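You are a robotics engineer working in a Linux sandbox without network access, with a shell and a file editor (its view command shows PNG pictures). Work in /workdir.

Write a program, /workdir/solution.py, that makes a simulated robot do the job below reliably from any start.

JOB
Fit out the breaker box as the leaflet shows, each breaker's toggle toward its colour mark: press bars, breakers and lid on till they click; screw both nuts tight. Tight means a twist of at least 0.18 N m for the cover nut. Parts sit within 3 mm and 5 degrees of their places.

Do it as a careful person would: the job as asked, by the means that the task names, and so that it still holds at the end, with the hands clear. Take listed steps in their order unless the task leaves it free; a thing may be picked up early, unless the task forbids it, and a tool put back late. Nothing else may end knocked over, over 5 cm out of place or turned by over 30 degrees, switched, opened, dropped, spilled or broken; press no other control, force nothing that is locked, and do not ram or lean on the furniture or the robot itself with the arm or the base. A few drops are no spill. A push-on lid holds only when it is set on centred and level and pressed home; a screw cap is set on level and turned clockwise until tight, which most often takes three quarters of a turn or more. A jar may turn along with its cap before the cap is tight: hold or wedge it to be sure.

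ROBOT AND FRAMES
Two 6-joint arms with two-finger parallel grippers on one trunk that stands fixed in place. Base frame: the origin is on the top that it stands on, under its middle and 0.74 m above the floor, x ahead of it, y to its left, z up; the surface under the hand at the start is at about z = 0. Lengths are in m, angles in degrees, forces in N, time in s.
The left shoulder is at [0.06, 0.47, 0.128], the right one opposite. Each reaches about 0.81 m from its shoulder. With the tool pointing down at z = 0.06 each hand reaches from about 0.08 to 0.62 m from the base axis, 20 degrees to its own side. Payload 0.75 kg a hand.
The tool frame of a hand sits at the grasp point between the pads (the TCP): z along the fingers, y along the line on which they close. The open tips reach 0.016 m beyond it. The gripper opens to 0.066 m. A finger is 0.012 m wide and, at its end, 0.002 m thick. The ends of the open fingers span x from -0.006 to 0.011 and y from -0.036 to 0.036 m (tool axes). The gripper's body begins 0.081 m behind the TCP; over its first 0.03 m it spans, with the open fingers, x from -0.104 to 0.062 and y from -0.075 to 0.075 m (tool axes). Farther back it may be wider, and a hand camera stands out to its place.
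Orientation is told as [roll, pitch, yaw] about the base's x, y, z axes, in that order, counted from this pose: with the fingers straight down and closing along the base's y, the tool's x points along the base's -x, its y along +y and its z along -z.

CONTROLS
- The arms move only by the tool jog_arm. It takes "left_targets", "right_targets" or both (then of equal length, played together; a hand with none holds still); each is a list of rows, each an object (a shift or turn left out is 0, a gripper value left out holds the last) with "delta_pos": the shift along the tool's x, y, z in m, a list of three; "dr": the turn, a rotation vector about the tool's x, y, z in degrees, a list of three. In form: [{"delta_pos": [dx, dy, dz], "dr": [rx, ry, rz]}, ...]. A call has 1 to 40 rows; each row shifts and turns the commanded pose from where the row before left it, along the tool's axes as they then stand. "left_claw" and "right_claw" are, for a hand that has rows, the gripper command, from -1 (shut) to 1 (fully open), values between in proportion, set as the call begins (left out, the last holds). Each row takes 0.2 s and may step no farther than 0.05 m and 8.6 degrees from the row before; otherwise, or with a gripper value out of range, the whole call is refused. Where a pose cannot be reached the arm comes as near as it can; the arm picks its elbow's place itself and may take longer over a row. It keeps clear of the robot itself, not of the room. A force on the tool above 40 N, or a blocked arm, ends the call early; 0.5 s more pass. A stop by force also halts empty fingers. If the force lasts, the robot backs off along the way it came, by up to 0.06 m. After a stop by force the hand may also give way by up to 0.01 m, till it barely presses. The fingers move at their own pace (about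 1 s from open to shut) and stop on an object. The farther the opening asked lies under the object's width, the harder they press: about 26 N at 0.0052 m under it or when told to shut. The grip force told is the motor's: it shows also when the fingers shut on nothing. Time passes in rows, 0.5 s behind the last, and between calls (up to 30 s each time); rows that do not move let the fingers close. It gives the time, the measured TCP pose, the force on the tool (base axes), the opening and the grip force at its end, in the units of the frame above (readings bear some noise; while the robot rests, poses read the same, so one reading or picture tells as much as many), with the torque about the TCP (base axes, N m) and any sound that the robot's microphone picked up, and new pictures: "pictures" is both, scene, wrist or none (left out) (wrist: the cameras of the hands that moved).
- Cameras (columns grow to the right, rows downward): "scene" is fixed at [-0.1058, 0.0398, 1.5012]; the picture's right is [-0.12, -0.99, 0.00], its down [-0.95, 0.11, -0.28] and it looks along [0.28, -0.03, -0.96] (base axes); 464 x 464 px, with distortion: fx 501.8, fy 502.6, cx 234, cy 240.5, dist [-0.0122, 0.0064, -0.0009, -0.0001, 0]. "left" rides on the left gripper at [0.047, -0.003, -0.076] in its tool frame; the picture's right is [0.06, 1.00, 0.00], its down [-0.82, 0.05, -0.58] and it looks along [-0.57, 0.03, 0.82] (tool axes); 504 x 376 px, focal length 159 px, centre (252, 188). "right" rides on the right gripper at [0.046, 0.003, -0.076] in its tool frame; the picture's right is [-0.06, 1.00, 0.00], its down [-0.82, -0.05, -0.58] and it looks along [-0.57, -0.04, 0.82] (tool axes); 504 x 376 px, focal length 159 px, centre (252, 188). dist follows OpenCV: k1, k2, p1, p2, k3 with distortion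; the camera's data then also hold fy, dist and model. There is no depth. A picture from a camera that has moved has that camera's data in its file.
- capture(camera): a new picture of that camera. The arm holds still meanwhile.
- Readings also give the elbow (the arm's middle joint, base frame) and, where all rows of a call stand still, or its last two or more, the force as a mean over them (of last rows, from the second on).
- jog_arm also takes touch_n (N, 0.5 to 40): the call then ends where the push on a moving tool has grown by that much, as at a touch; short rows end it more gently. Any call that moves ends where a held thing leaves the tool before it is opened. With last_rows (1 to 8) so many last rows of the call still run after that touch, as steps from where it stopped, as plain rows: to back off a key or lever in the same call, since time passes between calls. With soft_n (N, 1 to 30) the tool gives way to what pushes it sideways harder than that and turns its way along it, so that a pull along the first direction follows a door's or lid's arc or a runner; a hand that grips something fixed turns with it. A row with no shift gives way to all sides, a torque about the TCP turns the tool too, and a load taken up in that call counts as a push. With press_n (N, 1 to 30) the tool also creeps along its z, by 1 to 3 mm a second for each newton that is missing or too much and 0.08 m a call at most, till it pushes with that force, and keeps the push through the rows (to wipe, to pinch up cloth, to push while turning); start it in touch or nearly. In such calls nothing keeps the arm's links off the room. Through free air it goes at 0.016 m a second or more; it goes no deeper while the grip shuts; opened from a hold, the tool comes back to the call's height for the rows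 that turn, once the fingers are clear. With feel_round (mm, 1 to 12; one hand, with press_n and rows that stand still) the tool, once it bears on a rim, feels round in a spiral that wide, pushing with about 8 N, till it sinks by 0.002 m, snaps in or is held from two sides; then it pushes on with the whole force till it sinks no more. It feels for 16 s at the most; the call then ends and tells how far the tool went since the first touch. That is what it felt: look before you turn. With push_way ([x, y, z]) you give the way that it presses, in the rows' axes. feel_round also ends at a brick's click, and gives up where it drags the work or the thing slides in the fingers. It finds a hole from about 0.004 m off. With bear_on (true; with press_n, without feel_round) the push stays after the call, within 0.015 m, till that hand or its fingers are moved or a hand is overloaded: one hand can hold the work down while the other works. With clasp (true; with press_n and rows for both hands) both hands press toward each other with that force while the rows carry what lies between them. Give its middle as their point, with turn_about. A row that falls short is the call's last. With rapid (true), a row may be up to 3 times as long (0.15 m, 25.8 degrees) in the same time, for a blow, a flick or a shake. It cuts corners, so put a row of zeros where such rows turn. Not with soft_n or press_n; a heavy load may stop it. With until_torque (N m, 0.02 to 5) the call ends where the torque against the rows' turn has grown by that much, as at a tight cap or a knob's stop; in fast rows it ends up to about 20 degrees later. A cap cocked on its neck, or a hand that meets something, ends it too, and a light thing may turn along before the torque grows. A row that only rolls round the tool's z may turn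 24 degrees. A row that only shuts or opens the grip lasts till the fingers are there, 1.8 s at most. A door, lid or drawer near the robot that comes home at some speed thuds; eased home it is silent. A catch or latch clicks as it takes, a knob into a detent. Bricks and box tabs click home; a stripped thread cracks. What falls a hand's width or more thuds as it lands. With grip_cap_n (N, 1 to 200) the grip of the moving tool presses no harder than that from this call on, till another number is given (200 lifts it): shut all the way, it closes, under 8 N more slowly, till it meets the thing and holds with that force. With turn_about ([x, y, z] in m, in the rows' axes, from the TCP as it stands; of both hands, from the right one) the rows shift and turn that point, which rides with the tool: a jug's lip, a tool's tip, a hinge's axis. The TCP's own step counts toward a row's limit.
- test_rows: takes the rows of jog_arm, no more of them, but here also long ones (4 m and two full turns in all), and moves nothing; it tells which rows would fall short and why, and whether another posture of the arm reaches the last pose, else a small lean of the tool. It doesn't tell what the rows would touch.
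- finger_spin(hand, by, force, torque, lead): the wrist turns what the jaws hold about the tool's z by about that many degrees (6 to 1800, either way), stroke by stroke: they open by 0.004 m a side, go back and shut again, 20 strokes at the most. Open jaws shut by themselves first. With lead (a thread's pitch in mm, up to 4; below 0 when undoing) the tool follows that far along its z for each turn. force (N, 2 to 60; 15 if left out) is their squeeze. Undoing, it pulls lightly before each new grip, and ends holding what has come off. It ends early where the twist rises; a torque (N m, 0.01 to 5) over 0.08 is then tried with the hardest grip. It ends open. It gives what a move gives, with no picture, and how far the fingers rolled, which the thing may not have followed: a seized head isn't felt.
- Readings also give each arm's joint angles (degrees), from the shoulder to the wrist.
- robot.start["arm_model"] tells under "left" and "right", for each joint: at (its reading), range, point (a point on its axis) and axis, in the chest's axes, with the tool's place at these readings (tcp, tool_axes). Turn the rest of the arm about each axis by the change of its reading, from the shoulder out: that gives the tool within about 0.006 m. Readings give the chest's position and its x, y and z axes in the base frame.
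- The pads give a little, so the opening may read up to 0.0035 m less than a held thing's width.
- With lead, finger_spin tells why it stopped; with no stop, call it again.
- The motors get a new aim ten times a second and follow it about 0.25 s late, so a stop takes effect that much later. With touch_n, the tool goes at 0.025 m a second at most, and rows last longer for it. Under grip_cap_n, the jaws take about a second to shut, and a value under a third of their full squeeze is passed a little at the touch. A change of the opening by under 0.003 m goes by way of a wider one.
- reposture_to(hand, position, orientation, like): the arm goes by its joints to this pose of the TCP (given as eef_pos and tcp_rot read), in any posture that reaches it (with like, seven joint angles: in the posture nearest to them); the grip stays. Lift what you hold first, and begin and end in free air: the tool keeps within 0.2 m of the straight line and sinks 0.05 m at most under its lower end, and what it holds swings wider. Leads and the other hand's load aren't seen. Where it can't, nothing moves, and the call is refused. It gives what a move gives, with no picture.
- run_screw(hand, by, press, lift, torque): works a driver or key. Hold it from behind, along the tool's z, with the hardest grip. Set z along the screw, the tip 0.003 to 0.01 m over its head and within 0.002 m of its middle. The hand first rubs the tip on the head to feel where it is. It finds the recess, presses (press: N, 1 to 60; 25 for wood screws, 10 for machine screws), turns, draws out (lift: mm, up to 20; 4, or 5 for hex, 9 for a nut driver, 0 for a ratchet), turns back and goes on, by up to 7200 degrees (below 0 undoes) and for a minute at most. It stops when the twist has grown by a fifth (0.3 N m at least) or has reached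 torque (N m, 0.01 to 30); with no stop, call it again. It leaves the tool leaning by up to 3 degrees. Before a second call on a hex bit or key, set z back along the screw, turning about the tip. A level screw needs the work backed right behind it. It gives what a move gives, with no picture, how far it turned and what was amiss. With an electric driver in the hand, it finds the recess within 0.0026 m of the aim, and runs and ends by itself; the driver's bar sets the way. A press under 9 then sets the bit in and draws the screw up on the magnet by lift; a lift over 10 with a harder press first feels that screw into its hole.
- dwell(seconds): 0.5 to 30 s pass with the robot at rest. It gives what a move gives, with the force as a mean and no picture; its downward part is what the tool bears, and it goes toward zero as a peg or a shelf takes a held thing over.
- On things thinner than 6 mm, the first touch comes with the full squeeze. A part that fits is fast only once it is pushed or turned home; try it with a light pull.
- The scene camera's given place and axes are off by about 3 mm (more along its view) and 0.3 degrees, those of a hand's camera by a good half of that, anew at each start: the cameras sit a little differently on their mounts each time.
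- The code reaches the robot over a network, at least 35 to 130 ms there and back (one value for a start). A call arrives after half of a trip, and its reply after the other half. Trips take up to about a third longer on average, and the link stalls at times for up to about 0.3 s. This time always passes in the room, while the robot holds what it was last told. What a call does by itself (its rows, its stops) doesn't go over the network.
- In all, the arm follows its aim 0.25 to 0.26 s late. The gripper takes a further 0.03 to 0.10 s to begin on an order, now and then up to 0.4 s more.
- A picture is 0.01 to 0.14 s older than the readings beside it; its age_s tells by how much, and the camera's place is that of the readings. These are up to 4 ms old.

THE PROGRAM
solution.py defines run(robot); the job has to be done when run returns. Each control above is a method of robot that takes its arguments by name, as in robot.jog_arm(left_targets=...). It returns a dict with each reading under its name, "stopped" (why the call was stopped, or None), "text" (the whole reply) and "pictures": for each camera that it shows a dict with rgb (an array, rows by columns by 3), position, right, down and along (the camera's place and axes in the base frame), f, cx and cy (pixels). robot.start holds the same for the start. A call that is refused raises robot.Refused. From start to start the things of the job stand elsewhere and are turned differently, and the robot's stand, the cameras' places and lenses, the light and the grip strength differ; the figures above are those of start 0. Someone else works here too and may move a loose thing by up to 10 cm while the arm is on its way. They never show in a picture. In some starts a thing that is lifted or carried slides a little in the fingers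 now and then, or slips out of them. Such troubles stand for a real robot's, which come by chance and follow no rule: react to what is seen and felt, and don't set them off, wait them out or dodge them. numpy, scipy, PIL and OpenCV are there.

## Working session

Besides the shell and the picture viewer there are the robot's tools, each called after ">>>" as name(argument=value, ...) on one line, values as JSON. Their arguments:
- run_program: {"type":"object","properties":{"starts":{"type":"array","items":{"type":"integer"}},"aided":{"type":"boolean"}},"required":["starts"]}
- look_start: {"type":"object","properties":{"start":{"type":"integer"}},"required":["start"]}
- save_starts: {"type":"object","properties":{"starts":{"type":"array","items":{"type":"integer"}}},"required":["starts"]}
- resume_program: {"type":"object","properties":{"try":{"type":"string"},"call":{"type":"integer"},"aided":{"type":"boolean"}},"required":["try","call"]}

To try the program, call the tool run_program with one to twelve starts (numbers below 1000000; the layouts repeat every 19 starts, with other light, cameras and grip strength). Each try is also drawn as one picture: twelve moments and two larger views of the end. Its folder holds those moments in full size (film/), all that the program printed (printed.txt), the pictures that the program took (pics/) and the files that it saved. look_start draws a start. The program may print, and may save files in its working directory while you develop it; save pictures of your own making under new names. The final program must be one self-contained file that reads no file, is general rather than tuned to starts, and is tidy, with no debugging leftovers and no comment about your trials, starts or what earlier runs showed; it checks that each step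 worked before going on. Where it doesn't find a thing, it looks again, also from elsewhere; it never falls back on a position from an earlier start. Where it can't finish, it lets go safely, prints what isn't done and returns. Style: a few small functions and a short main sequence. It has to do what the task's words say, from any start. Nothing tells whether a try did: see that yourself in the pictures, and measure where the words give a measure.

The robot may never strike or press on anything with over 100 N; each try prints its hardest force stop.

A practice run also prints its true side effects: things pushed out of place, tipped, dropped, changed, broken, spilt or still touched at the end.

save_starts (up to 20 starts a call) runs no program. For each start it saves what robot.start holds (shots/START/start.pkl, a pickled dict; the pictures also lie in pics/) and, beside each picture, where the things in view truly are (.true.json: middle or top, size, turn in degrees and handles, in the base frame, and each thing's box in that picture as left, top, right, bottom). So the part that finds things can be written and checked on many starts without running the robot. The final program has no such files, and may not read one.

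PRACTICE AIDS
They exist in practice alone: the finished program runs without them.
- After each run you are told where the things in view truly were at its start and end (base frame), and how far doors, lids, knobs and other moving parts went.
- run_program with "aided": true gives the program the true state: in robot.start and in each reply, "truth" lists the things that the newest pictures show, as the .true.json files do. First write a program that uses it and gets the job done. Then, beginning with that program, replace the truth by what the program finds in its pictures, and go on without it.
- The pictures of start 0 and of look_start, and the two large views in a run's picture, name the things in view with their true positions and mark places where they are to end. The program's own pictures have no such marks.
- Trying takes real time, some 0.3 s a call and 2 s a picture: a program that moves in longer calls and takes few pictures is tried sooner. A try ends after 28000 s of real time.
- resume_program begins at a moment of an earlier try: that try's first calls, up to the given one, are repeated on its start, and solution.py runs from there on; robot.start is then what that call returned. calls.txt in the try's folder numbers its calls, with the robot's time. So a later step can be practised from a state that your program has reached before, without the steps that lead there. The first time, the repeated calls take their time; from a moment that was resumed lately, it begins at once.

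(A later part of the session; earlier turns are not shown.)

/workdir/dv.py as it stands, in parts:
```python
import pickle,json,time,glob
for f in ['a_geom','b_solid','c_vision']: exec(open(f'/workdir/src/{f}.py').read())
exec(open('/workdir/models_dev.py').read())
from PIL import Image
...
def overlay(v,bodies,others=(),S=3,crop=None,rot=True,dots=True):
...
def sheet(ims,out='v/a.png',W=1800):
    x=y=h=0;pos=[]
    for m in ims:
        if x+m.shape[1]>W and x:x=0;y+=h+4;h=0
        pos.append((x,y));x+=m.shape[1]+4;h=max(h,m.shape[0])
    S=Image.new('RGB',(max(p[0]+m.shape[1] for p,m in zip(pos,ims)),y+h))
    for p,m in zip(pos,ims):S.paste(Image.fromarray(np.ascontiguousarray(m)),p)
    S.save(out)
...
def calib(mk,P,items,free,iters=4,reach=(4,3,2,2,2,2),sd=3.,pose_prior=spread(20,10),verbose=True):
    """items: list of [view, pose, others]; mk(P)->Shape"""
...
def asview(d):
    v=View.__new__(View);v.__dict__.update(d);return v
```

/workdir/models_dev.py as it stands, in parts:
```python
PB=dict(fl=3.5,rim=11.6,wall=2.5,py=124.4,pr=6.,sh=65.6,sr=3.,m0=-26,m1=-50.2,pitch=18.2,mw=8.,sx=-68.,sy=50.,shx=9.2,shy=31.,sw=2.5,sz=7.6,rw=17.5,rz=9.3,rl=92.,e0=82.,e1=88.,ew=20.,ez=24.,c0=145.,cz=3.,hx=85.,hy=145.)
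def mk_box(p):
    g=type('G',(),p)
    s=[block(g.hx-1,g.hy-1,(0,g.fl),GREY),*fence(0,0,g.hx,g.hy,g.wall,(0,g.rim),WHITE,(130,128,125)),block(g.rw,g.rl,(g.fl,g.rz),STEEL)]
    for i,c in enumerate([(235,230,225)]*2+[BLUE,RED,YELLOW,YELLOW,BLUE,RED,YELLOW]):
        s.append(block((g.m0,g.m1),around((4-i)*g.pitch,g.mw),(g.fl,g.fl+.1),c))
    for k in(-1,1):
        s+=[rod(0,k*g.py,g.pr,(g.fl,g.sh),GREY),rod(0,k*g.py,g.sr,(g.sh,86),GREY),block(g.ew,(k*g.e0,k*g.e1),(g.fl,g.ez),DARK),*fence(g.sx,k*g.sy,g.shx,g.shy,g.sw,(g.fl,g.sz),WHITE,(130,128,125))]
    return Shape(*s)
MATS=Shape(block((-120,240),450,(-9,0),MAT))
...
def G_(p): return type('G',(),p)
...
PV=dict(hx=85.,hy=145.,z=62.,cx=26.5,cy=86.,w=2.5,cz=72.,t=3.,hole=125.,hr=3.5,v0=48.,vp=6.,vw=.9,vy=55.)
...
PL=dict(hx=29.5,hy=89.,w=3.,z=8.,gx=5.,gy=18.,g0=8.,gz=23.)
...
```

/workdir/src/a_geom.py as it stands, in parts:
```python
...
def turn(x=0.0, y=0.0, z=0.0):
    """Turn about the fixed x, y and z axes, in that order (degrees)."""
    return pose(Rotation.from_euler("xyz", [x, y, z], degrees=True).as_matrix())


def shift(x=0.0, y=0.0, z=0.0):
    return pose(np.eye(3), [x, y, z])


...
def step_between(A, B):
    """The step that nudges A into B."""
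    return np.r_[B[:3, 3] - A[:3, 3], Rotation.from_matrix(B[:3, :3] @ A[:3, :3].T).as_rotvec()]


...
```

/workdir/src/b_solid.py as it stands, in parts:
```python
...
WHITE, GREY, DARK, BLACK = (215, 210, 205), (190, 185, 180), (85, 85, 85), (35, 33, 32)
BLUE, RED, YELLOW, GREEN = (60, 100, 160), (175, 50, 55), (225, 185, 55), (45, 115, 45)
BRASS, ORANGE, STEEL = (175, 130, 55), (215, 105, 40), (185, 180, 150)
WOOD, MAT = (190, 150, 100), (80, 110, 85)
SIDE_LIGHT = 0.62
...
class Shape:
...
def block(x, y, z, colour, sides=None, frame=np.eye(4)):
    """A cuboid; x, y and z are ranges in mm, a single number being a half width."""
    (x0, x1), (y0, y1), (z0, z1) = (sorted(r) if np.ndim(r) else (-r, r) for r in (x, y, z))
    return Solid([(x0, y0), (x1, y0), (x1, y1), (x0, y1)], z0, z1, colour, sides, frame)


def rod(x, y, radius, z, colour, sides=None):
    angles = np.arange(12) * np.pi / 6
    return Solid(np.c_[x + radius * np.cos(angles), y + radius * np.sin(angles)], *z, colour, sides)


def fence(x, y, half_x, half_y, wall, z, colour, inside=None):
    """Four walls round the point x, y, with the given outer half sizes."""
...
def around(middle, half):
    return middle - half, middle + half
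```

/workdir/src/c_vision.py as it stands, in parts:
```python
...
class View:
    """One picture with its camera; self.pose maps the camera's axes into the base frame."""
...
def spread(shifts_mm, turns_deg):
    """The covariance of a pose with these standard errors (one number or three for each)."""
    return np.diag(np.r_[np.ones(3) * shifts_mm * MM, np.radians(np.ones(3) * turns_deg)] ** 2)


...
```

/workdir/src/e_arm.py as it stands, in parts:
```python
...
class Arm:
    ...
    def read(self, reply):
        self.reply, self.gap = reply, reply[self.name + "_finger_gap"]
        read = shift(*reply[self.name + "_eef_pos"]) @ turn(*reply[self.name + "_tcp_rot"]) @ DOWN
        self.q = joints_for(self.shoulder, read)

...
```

View /workdir/v/a.png

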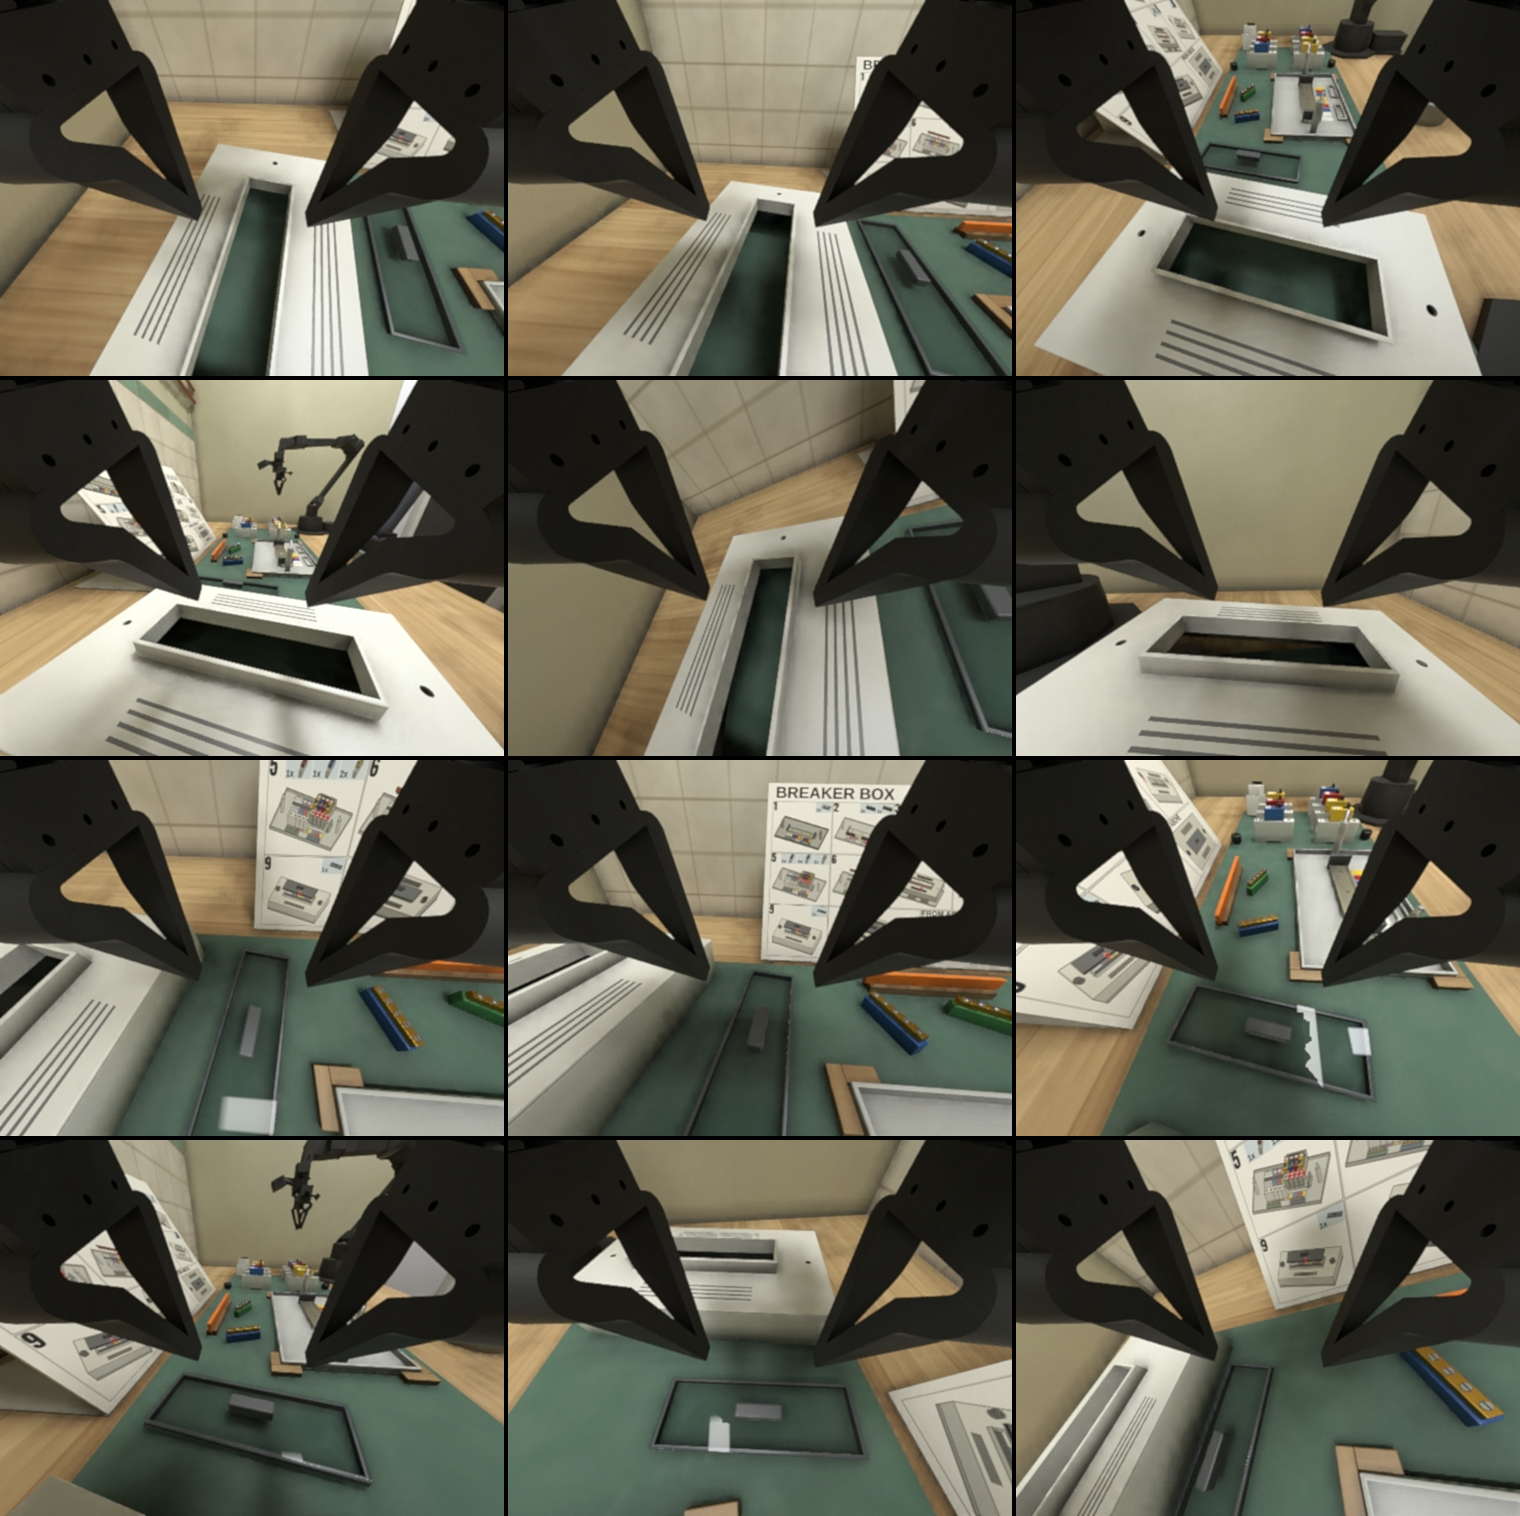

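```bash
cd /workdir && cat > t8.py <<'EOF'
exec(open('dv.py').read())
L=pickle.load(open('runs/007_start0/log.pkl','rb'));B=shift(.265,-.025,.009);I=np.eye(4);bg=[(MATS,B),(mk_box(PB),B)]
def run(ids,mk,P,T,free,prior=spread(2,1),pp=spread(.6,.25),show=(0,),S=3,wide=False,it=8):
    items=[];print(ids)
    for k in ids:
            v=asview(L[k]['v']);f=Fit(v,[(mk(P),I)],T,prior,bg,passes=((12,2.),(5,1.),(2,1.)) if wide else((4,1.),(2,1.)));items.append([v,f.pose if wide else T,bg,pp])
    P=calib(mk,P,items,free,iters=it,reach=(6,4,3,3,2,2,2,2,2,2))
    print(' mean',np.mean([step_between(T,i[1]) for i in items],0)*np.r_[[1e3]*3,[57.3]*3],'sd',np.std([step_between(T,i[1]) for i in items],0)*np.r_[[1e3]*3,[57.3]*3])
    return P,[overlay(items[k][0],[(mk(P),items[k][1])],bg,crop='auto',S=S) for k in show]
ims=[]
PV.update(cx=26.5,cy=88.5,w=2.5,z=62,cz=72,v0=51,vp=6,vw=1,vy=59.5,hr=3)
_,m=run(range(35,42),mk_cover,PV,shift(.341,.36,.009)@turn(z=80),[k for k in PV if k not in('hy',)],show=(2,6),S=2,prior=spread(2,1),wide=True);ims+=m
_,m=run(range(42,47),mk_lid,PL,shift(.384,.186,.009)@turn(z=81),[k for k in PL if k!='hy'],show=(3,4),wide=True,S=4);ims+=m
sheet(ims)
EOF
python3 t8.py
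```

```text
range(35, 42)
score [0.91 0.9  0.88 0.82 0.76 0.83 0.74]
hx=85.01(0.09), z=61.55(0.24), cx=26.28(0.06), cy=85.93(0.11), w=3.35(0.06), cz=76.67(0.25), t=3.22(0.18), hole=125.39(0.20), hr=3.31(0.14), v0=51.16(0.05), vp=6.02(0.01), vw=0.98(0.01), vy=60.20(0.18)
 mean [-0.01 -0.63 -3.93 -0.1   0.08 -0.29] sd [0.27 0.33 0.27 0.16 0.06 0.04]
range(42, 47)
score [0.22 0.18 0.24 0.54 0.16]
hx=28.53(0.13), w=1.38(0.13), z=5.55(0.31), gx=6.05(0.74), gy=19.78(0.54), g0=14.42(2.16), gz=25.24(1.27)
 mean [ 0.25  0.49 -2.08 -0.74 -0.04 -0.19] sd [1.24 1.11 2.82 0.85 0.83 0.09]
```

View /workdir/v/a.png

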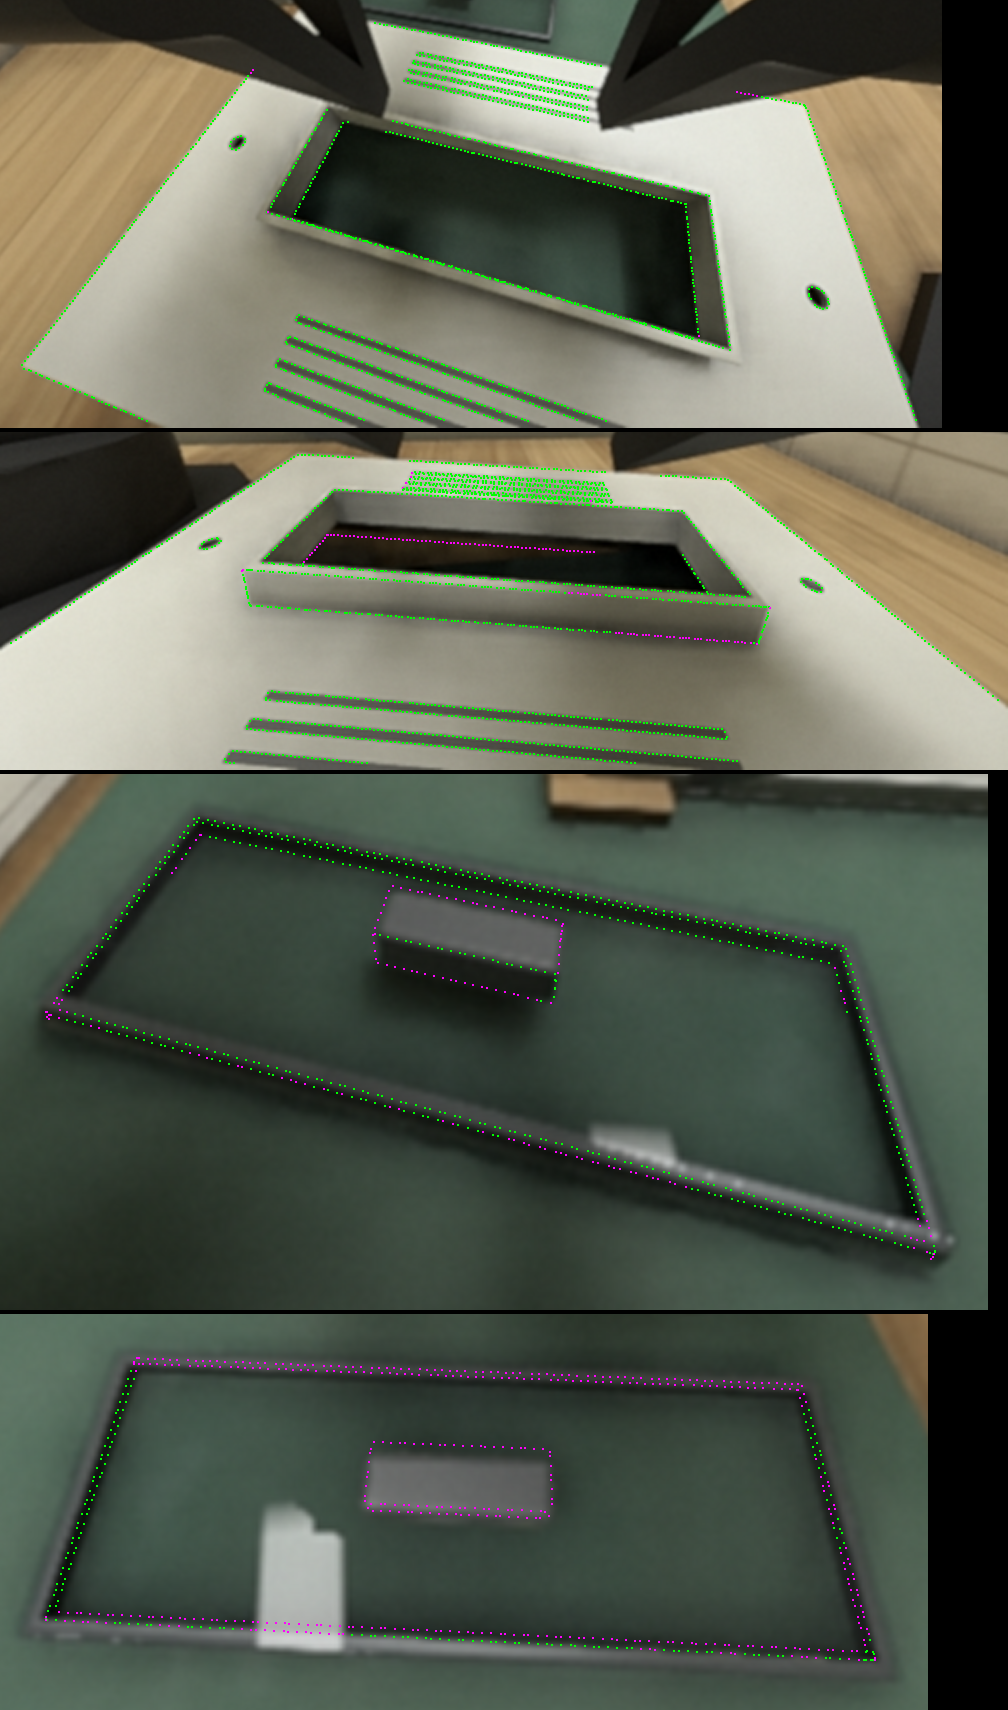

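```bash
cd /workdir && python3 - <<'EOF'
s=open('models_dev.py').read()
i=s.index('PL=dict')
s=s[:i]+'''PL=dict(hx=29.5,hy=89.,w=3.,z=9.,gx=5.,gy=18.,g0=9.,gz=23.)
def mk_lid(p):
    g=G_(p);c=(90,90,92);d=(35,35,35);w=fence(0,0,g.hx,g.hy,g.w,(0,g.z),c)
    for q in w:q.colours[2:]=d
    return Shape(*w,block(g.gx,g.gy,(g.g0,g.gz),(105,105,107),d))
'''
open('models_dev.py','w').write(s)
s=open('t8.py').read()
s=s.replace("_,m=run(range(35","#_,m=run(range(35").replace("show=(3,4),wide=True,S=4","show=(0,2,3,4),wide=False,S=4,pp=spread(.4,.2)")
open('t8.py','w').write(s)
EOF
python3 t8.py
```

```text
range(42, 47)
score [0.36 0.31 0.27 0.5  0.37]
hx=28.96(0.10), w=2.82(0.11), z=7.10(0.22), gx=5.40(0.26), gy=19.45(0.37), g0=11.78(1.94), gz=21.84(0.60)
 mean [ 0.07 -0.26  0.34 -0.14 -0.05 -0.17] sd [0.14 0.22 0.39 0.28 0.11 0.06]
```

View /workdir/v/a.png

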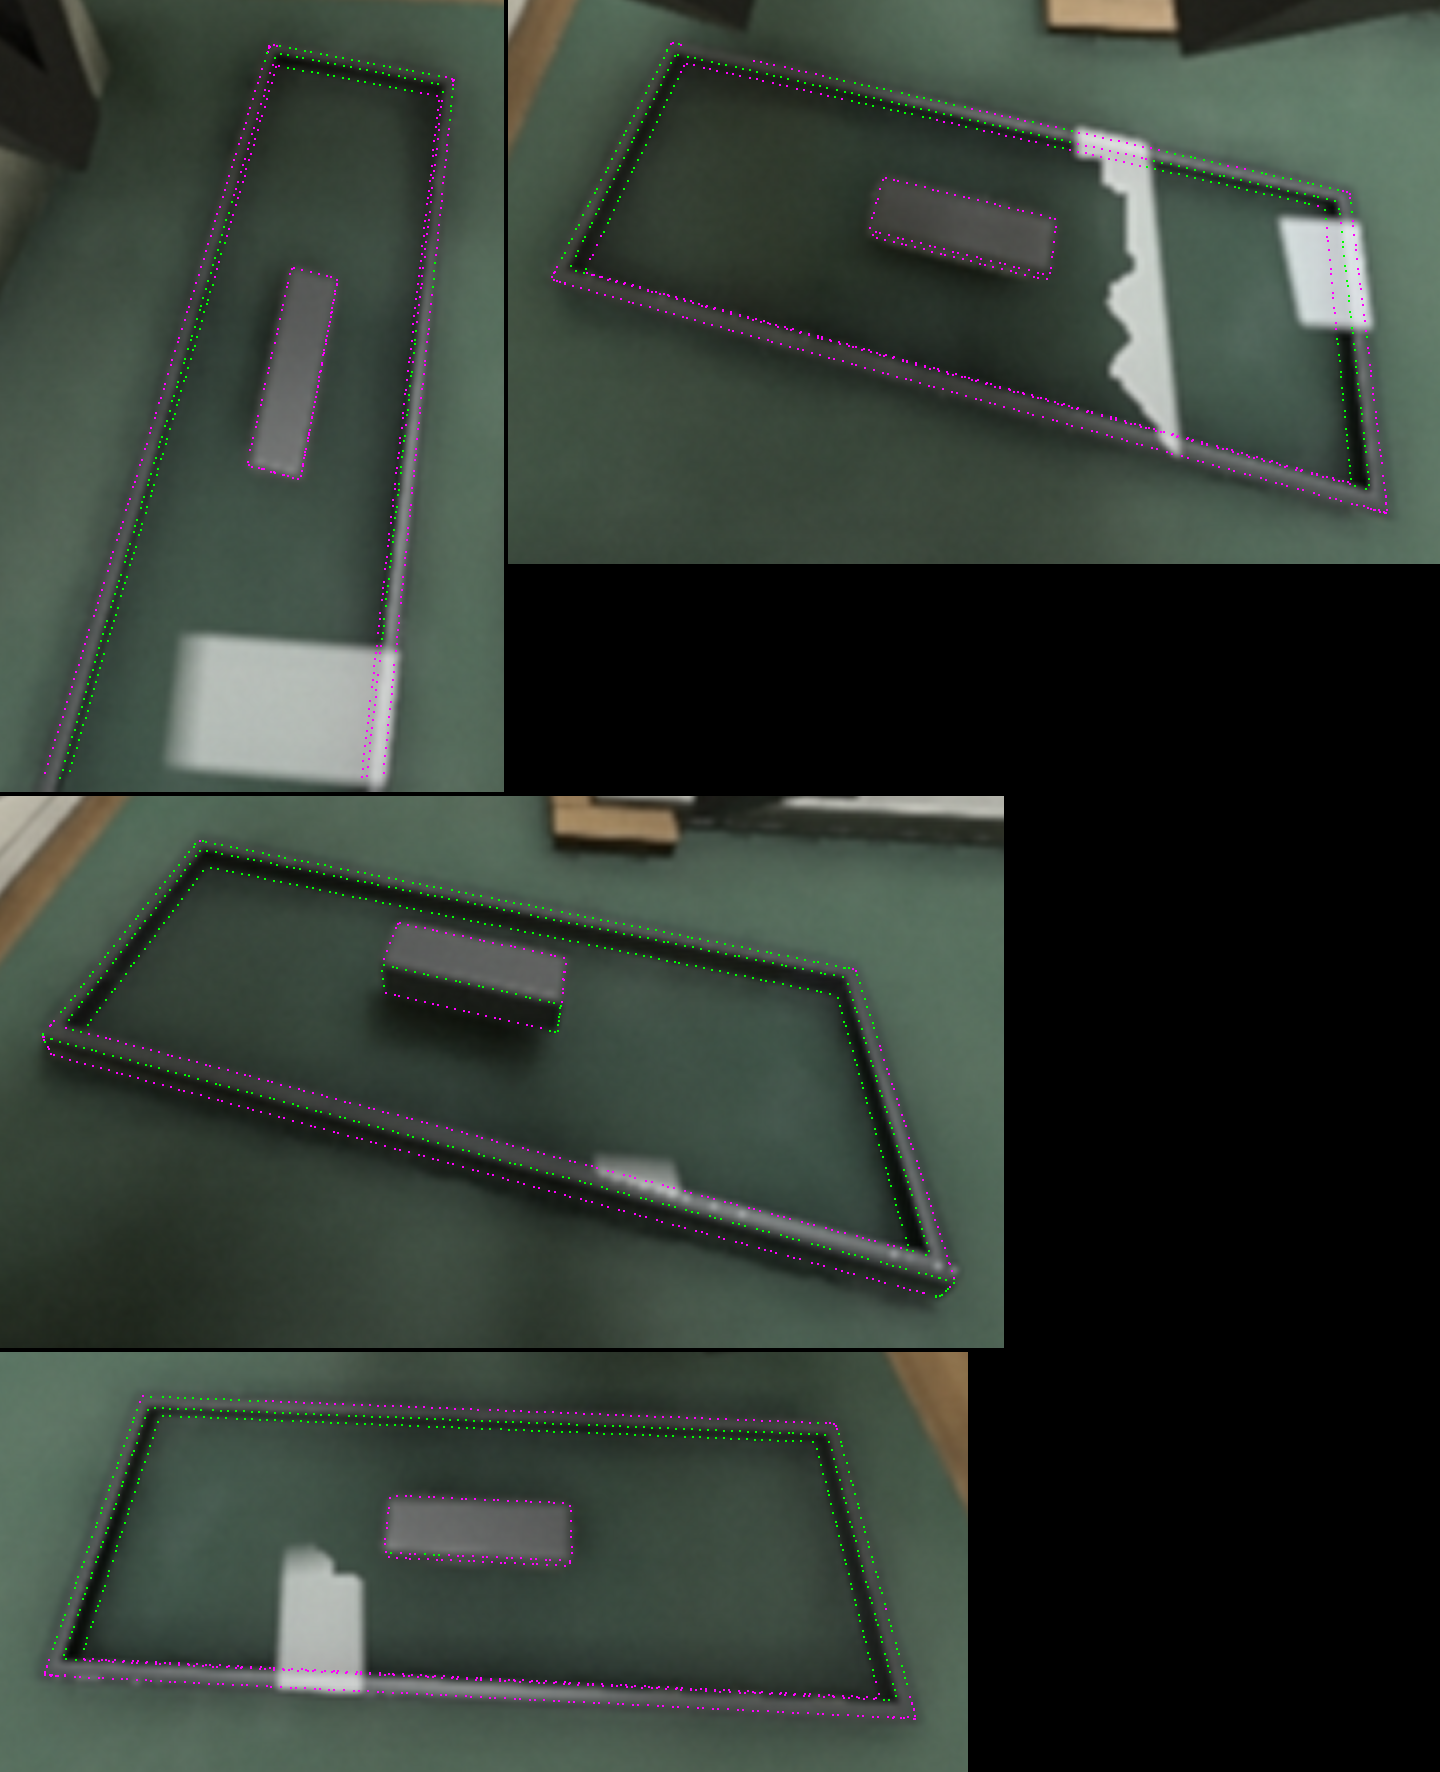

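```bash
cd /workdir && cat > src/d_shapes.py <<'EOF'


# ---------------------------------------------------------------- the things, in mm (x ahead, y left, as fitted)

PITCH, RAIL_SEAT, COVER_SEAT, STUD_Y = 18.2, 7.4, 13.0, 125.0
MARKS = (BLUE, RED, YELLOW, YELLOW, BLUE, RED, YELLOW)  # from the main block on
BOARD_TOP = 9 * MM


def box_shape():
    inner = (130, 128, 125)
    solids = [block(84, 144, (0, 4), GREY), *fence(0, 0, 85, 145, 3, (0, 13.5), WHITE, inner),
              block(17.7, 91, (4, 12), STEEL)]
    for slot, colour in enumerate((LABEL, LABEL) + MARKS):
        solids.append(block((-26, -50), around((4 - slot) * PITCH, 8), (4, 4.1), colour))
    for s in (-1, 1):
        solids += [rod(0, s * STUD_Y, 7, (4, 67.6), GREY), rod(0, s * STUD_Y, 2.5, (67.6, 86), GREY),
                   block(20, (s * 82.4, s * 90), (4, 29.2), DARK), *fence(-68, s * 50, 9, 31, 2.8, (4, 9), WHITE, inner)]
    return Shape(*solids)


def breaker_shape(colour, poles=(0,)):
    wide = 8.75 + max(poles)
    solids = [block(45, wide, (4.7, 43.7), WHITE), block(22.4, wide, (43.7, 65.5), colour),
              block((17.9, 45), wide, (0, 4.7), WHITE), block((-17.9, -45), wide, (0, 4.7), WHITE),
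              block((-16, -1), wide - 2, (65.5, 65.6), BLACK), block((-14.6, -8.3), wide - 3.35, (65.5, 73.3), BLACK)]
    if len(poles) == 1:
        solids.append(block((8.5, 17.8), 7.8, (65.5, 65.6), LABEL))
    for y in poles:
        solids.append(block(around(40, 1.45), around(y, 4.7), (43.7, 43.8), BLACK))
        for x in (-34, 30):
            solids += [rod(x, y, 4, (43.7, 43.8), DARK), rod(x, y, 3, (43.7, 43.9), GREY)]
    return Shape(*solids)


def bar_shape(colour):
    screws = [rod(0, k * 10.4, 2.4, (23, 23.4), GREY) for k in range(-2, 3)]
    return Shape(block(5.9, 28, (0, 15), colour), block(4, 26, (15, 23), BRASS), *screws)


def cover_shape():
    solids = [*fence(0, 0, 26.2, 86, 3.2, (54.6, 72.6), WHITE), *fence(0, 0, 85, 145, 3, (0, 54.6), WHITE)]
    for s in (-1, 1):
        solids += [block((s * 26.2, s * 85), 145, (54.6, 57.6), WHITE), block(26.2, (s * 86, s * 145), (54.6, 57.6), WHITE),
                   rod(0, s * STUD_Y, 3.3, (57.6, 57.7), DARK)]
        solids += [block(around(s * (51.1 + 6 * k), 1), 60, (57.6, 57.7), DARK) for k in range(4)]
    return Shape(*solids)


def lid_shape():
    frame = fence(0, 0, 29.3, 89, 2.9, (0, 7.2), (90, 90, 92))
    for wall in frame:
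        wall.colours[2:] = BLACK
    return Shape(*frame, block(5.8, 19.8, (9, 22.6), (105, 105, 107), BLACK))


BOX, COVER, LID = box_shape(), cover_shape(), lid_shape()
BOARD = Shape(block((-120, 240), 450, (-9, 0), MAT))
COMB = Shape(block(3, 81, (10.1, 25), ORANGE))
HOLDER = Shape(block(8.8, 75.3, (-2, 8.8), (125, 95, 65)))
NUT = Shape(rod(0, 0, 12.4, (0, 17.8), (55, 55, 55)), rod(0, 0, 5.3, (17.8, 17.9), (200, 150, 55)),
            rod(0, 0, 3.2, (17.8, 18), BLACK))
EOF
sed -i 's/^WOOD, MAT = (190, 150, 100), (80, 110, 85)/WOOD, MAT, LABEL = (190, 150, 100), (80, 110, 85), (232, 227, 222)/' src/b_solid.py
sed -i "s/for f in \['a_geom','b_solid','c_vision'\]/for f in ['a_geom','b_solid','c_vision','d_shapes']/" dv.py
cat > t10.py <<'EOF'
exec(open('dv.py').read())
ims=[]
for i in range(19):
    s=pickle.load(open(f'shots/{i}/start.pkl','rb'));v=View(s['pictures']['scene'])
    ims.append(cv2.resize(v.rgb,(380,380),interpolation=cv2.INTER_AREA).clip(0,255).astype(np.uint8))
sheet(ims,W=1930)
EOF
python3 t10.py
```

```text
(no output)
```

View /workdir/v/a.png

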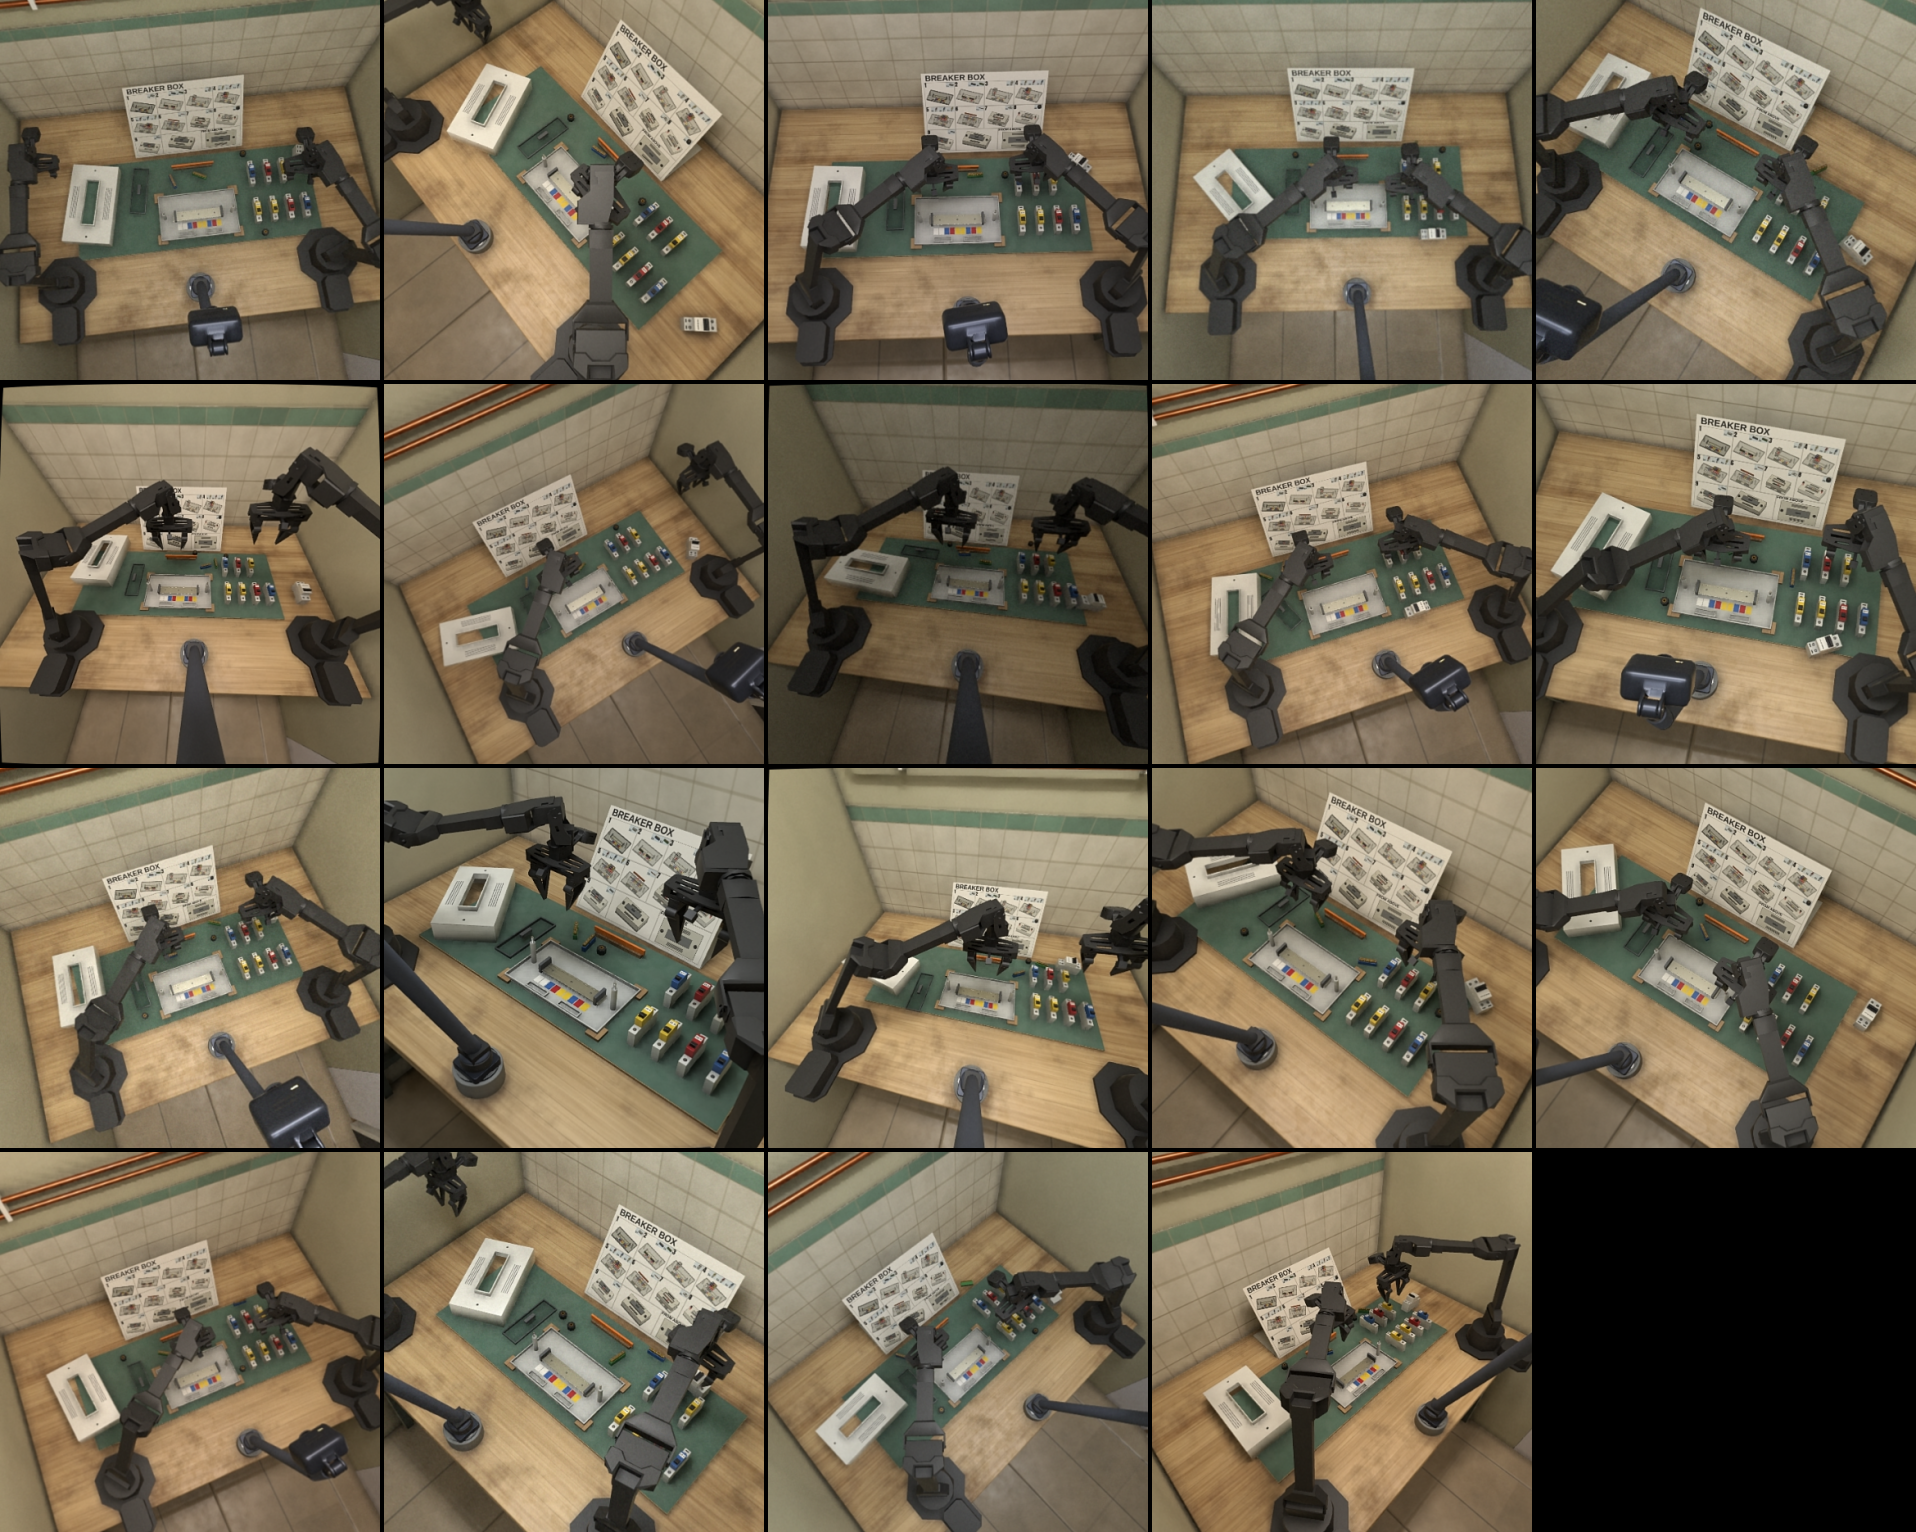

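```bash
cd /workdir && cat > t10.py <<'EOF'
exec(open('dv.py').read())
def truth(i):
    seen={}
    for c in ['scene','left','right']:
        for t in json.load(open(f'shots/{i}/pics/000_{c}.true.json'))['things']: seen[(t['name'],tuple(t['centre']))]=t
    return list(seen.values())
PF=dict(x=250.,y=0.,w=215.,h=300.,a=48.)
def mk(p):
    g=G_(p);return Shape(block((0,g.h),around(g.y,g.w),(-2,0),(240,235,225),frame=shift(g.x*MM,0,-.009)@turn(y=-g.a)))
items=[]
for i in (0,1,3,4,8,9,11,13,14,16,17):
    s=pickle.load(open(f'shots/{i}/start.pkl','rb'));v=View(s['pictures']['scene'])
    c=[t for t in truth(i) if t['name']=='busbar comb'][0]['centre'];B=shift(c[0]-.195,c[1],.009)
    items.append([v,B,[(BOARD,B)],spread(1,.05)])
PF=calib(mk,PF,items,list(PF),iters=8,reach=(14,10,8,6,4,3,3,3),sd=30)
sheet([overlay(v,[(mk(PF),T)],o,crop='auto',S=2,rot=False) for v,T,o,_ in items])
EOF
python3 t10.py
```

```text
score [0.51 0.16 0.56 0.18 0.35 0.19 0.29 0.31 0.54 0.22 0.51]
x=263.26(0.49), y=1.15(0.43), w=209.85(0.26), h=302.55(0.54), a=60.46(0.25)
```

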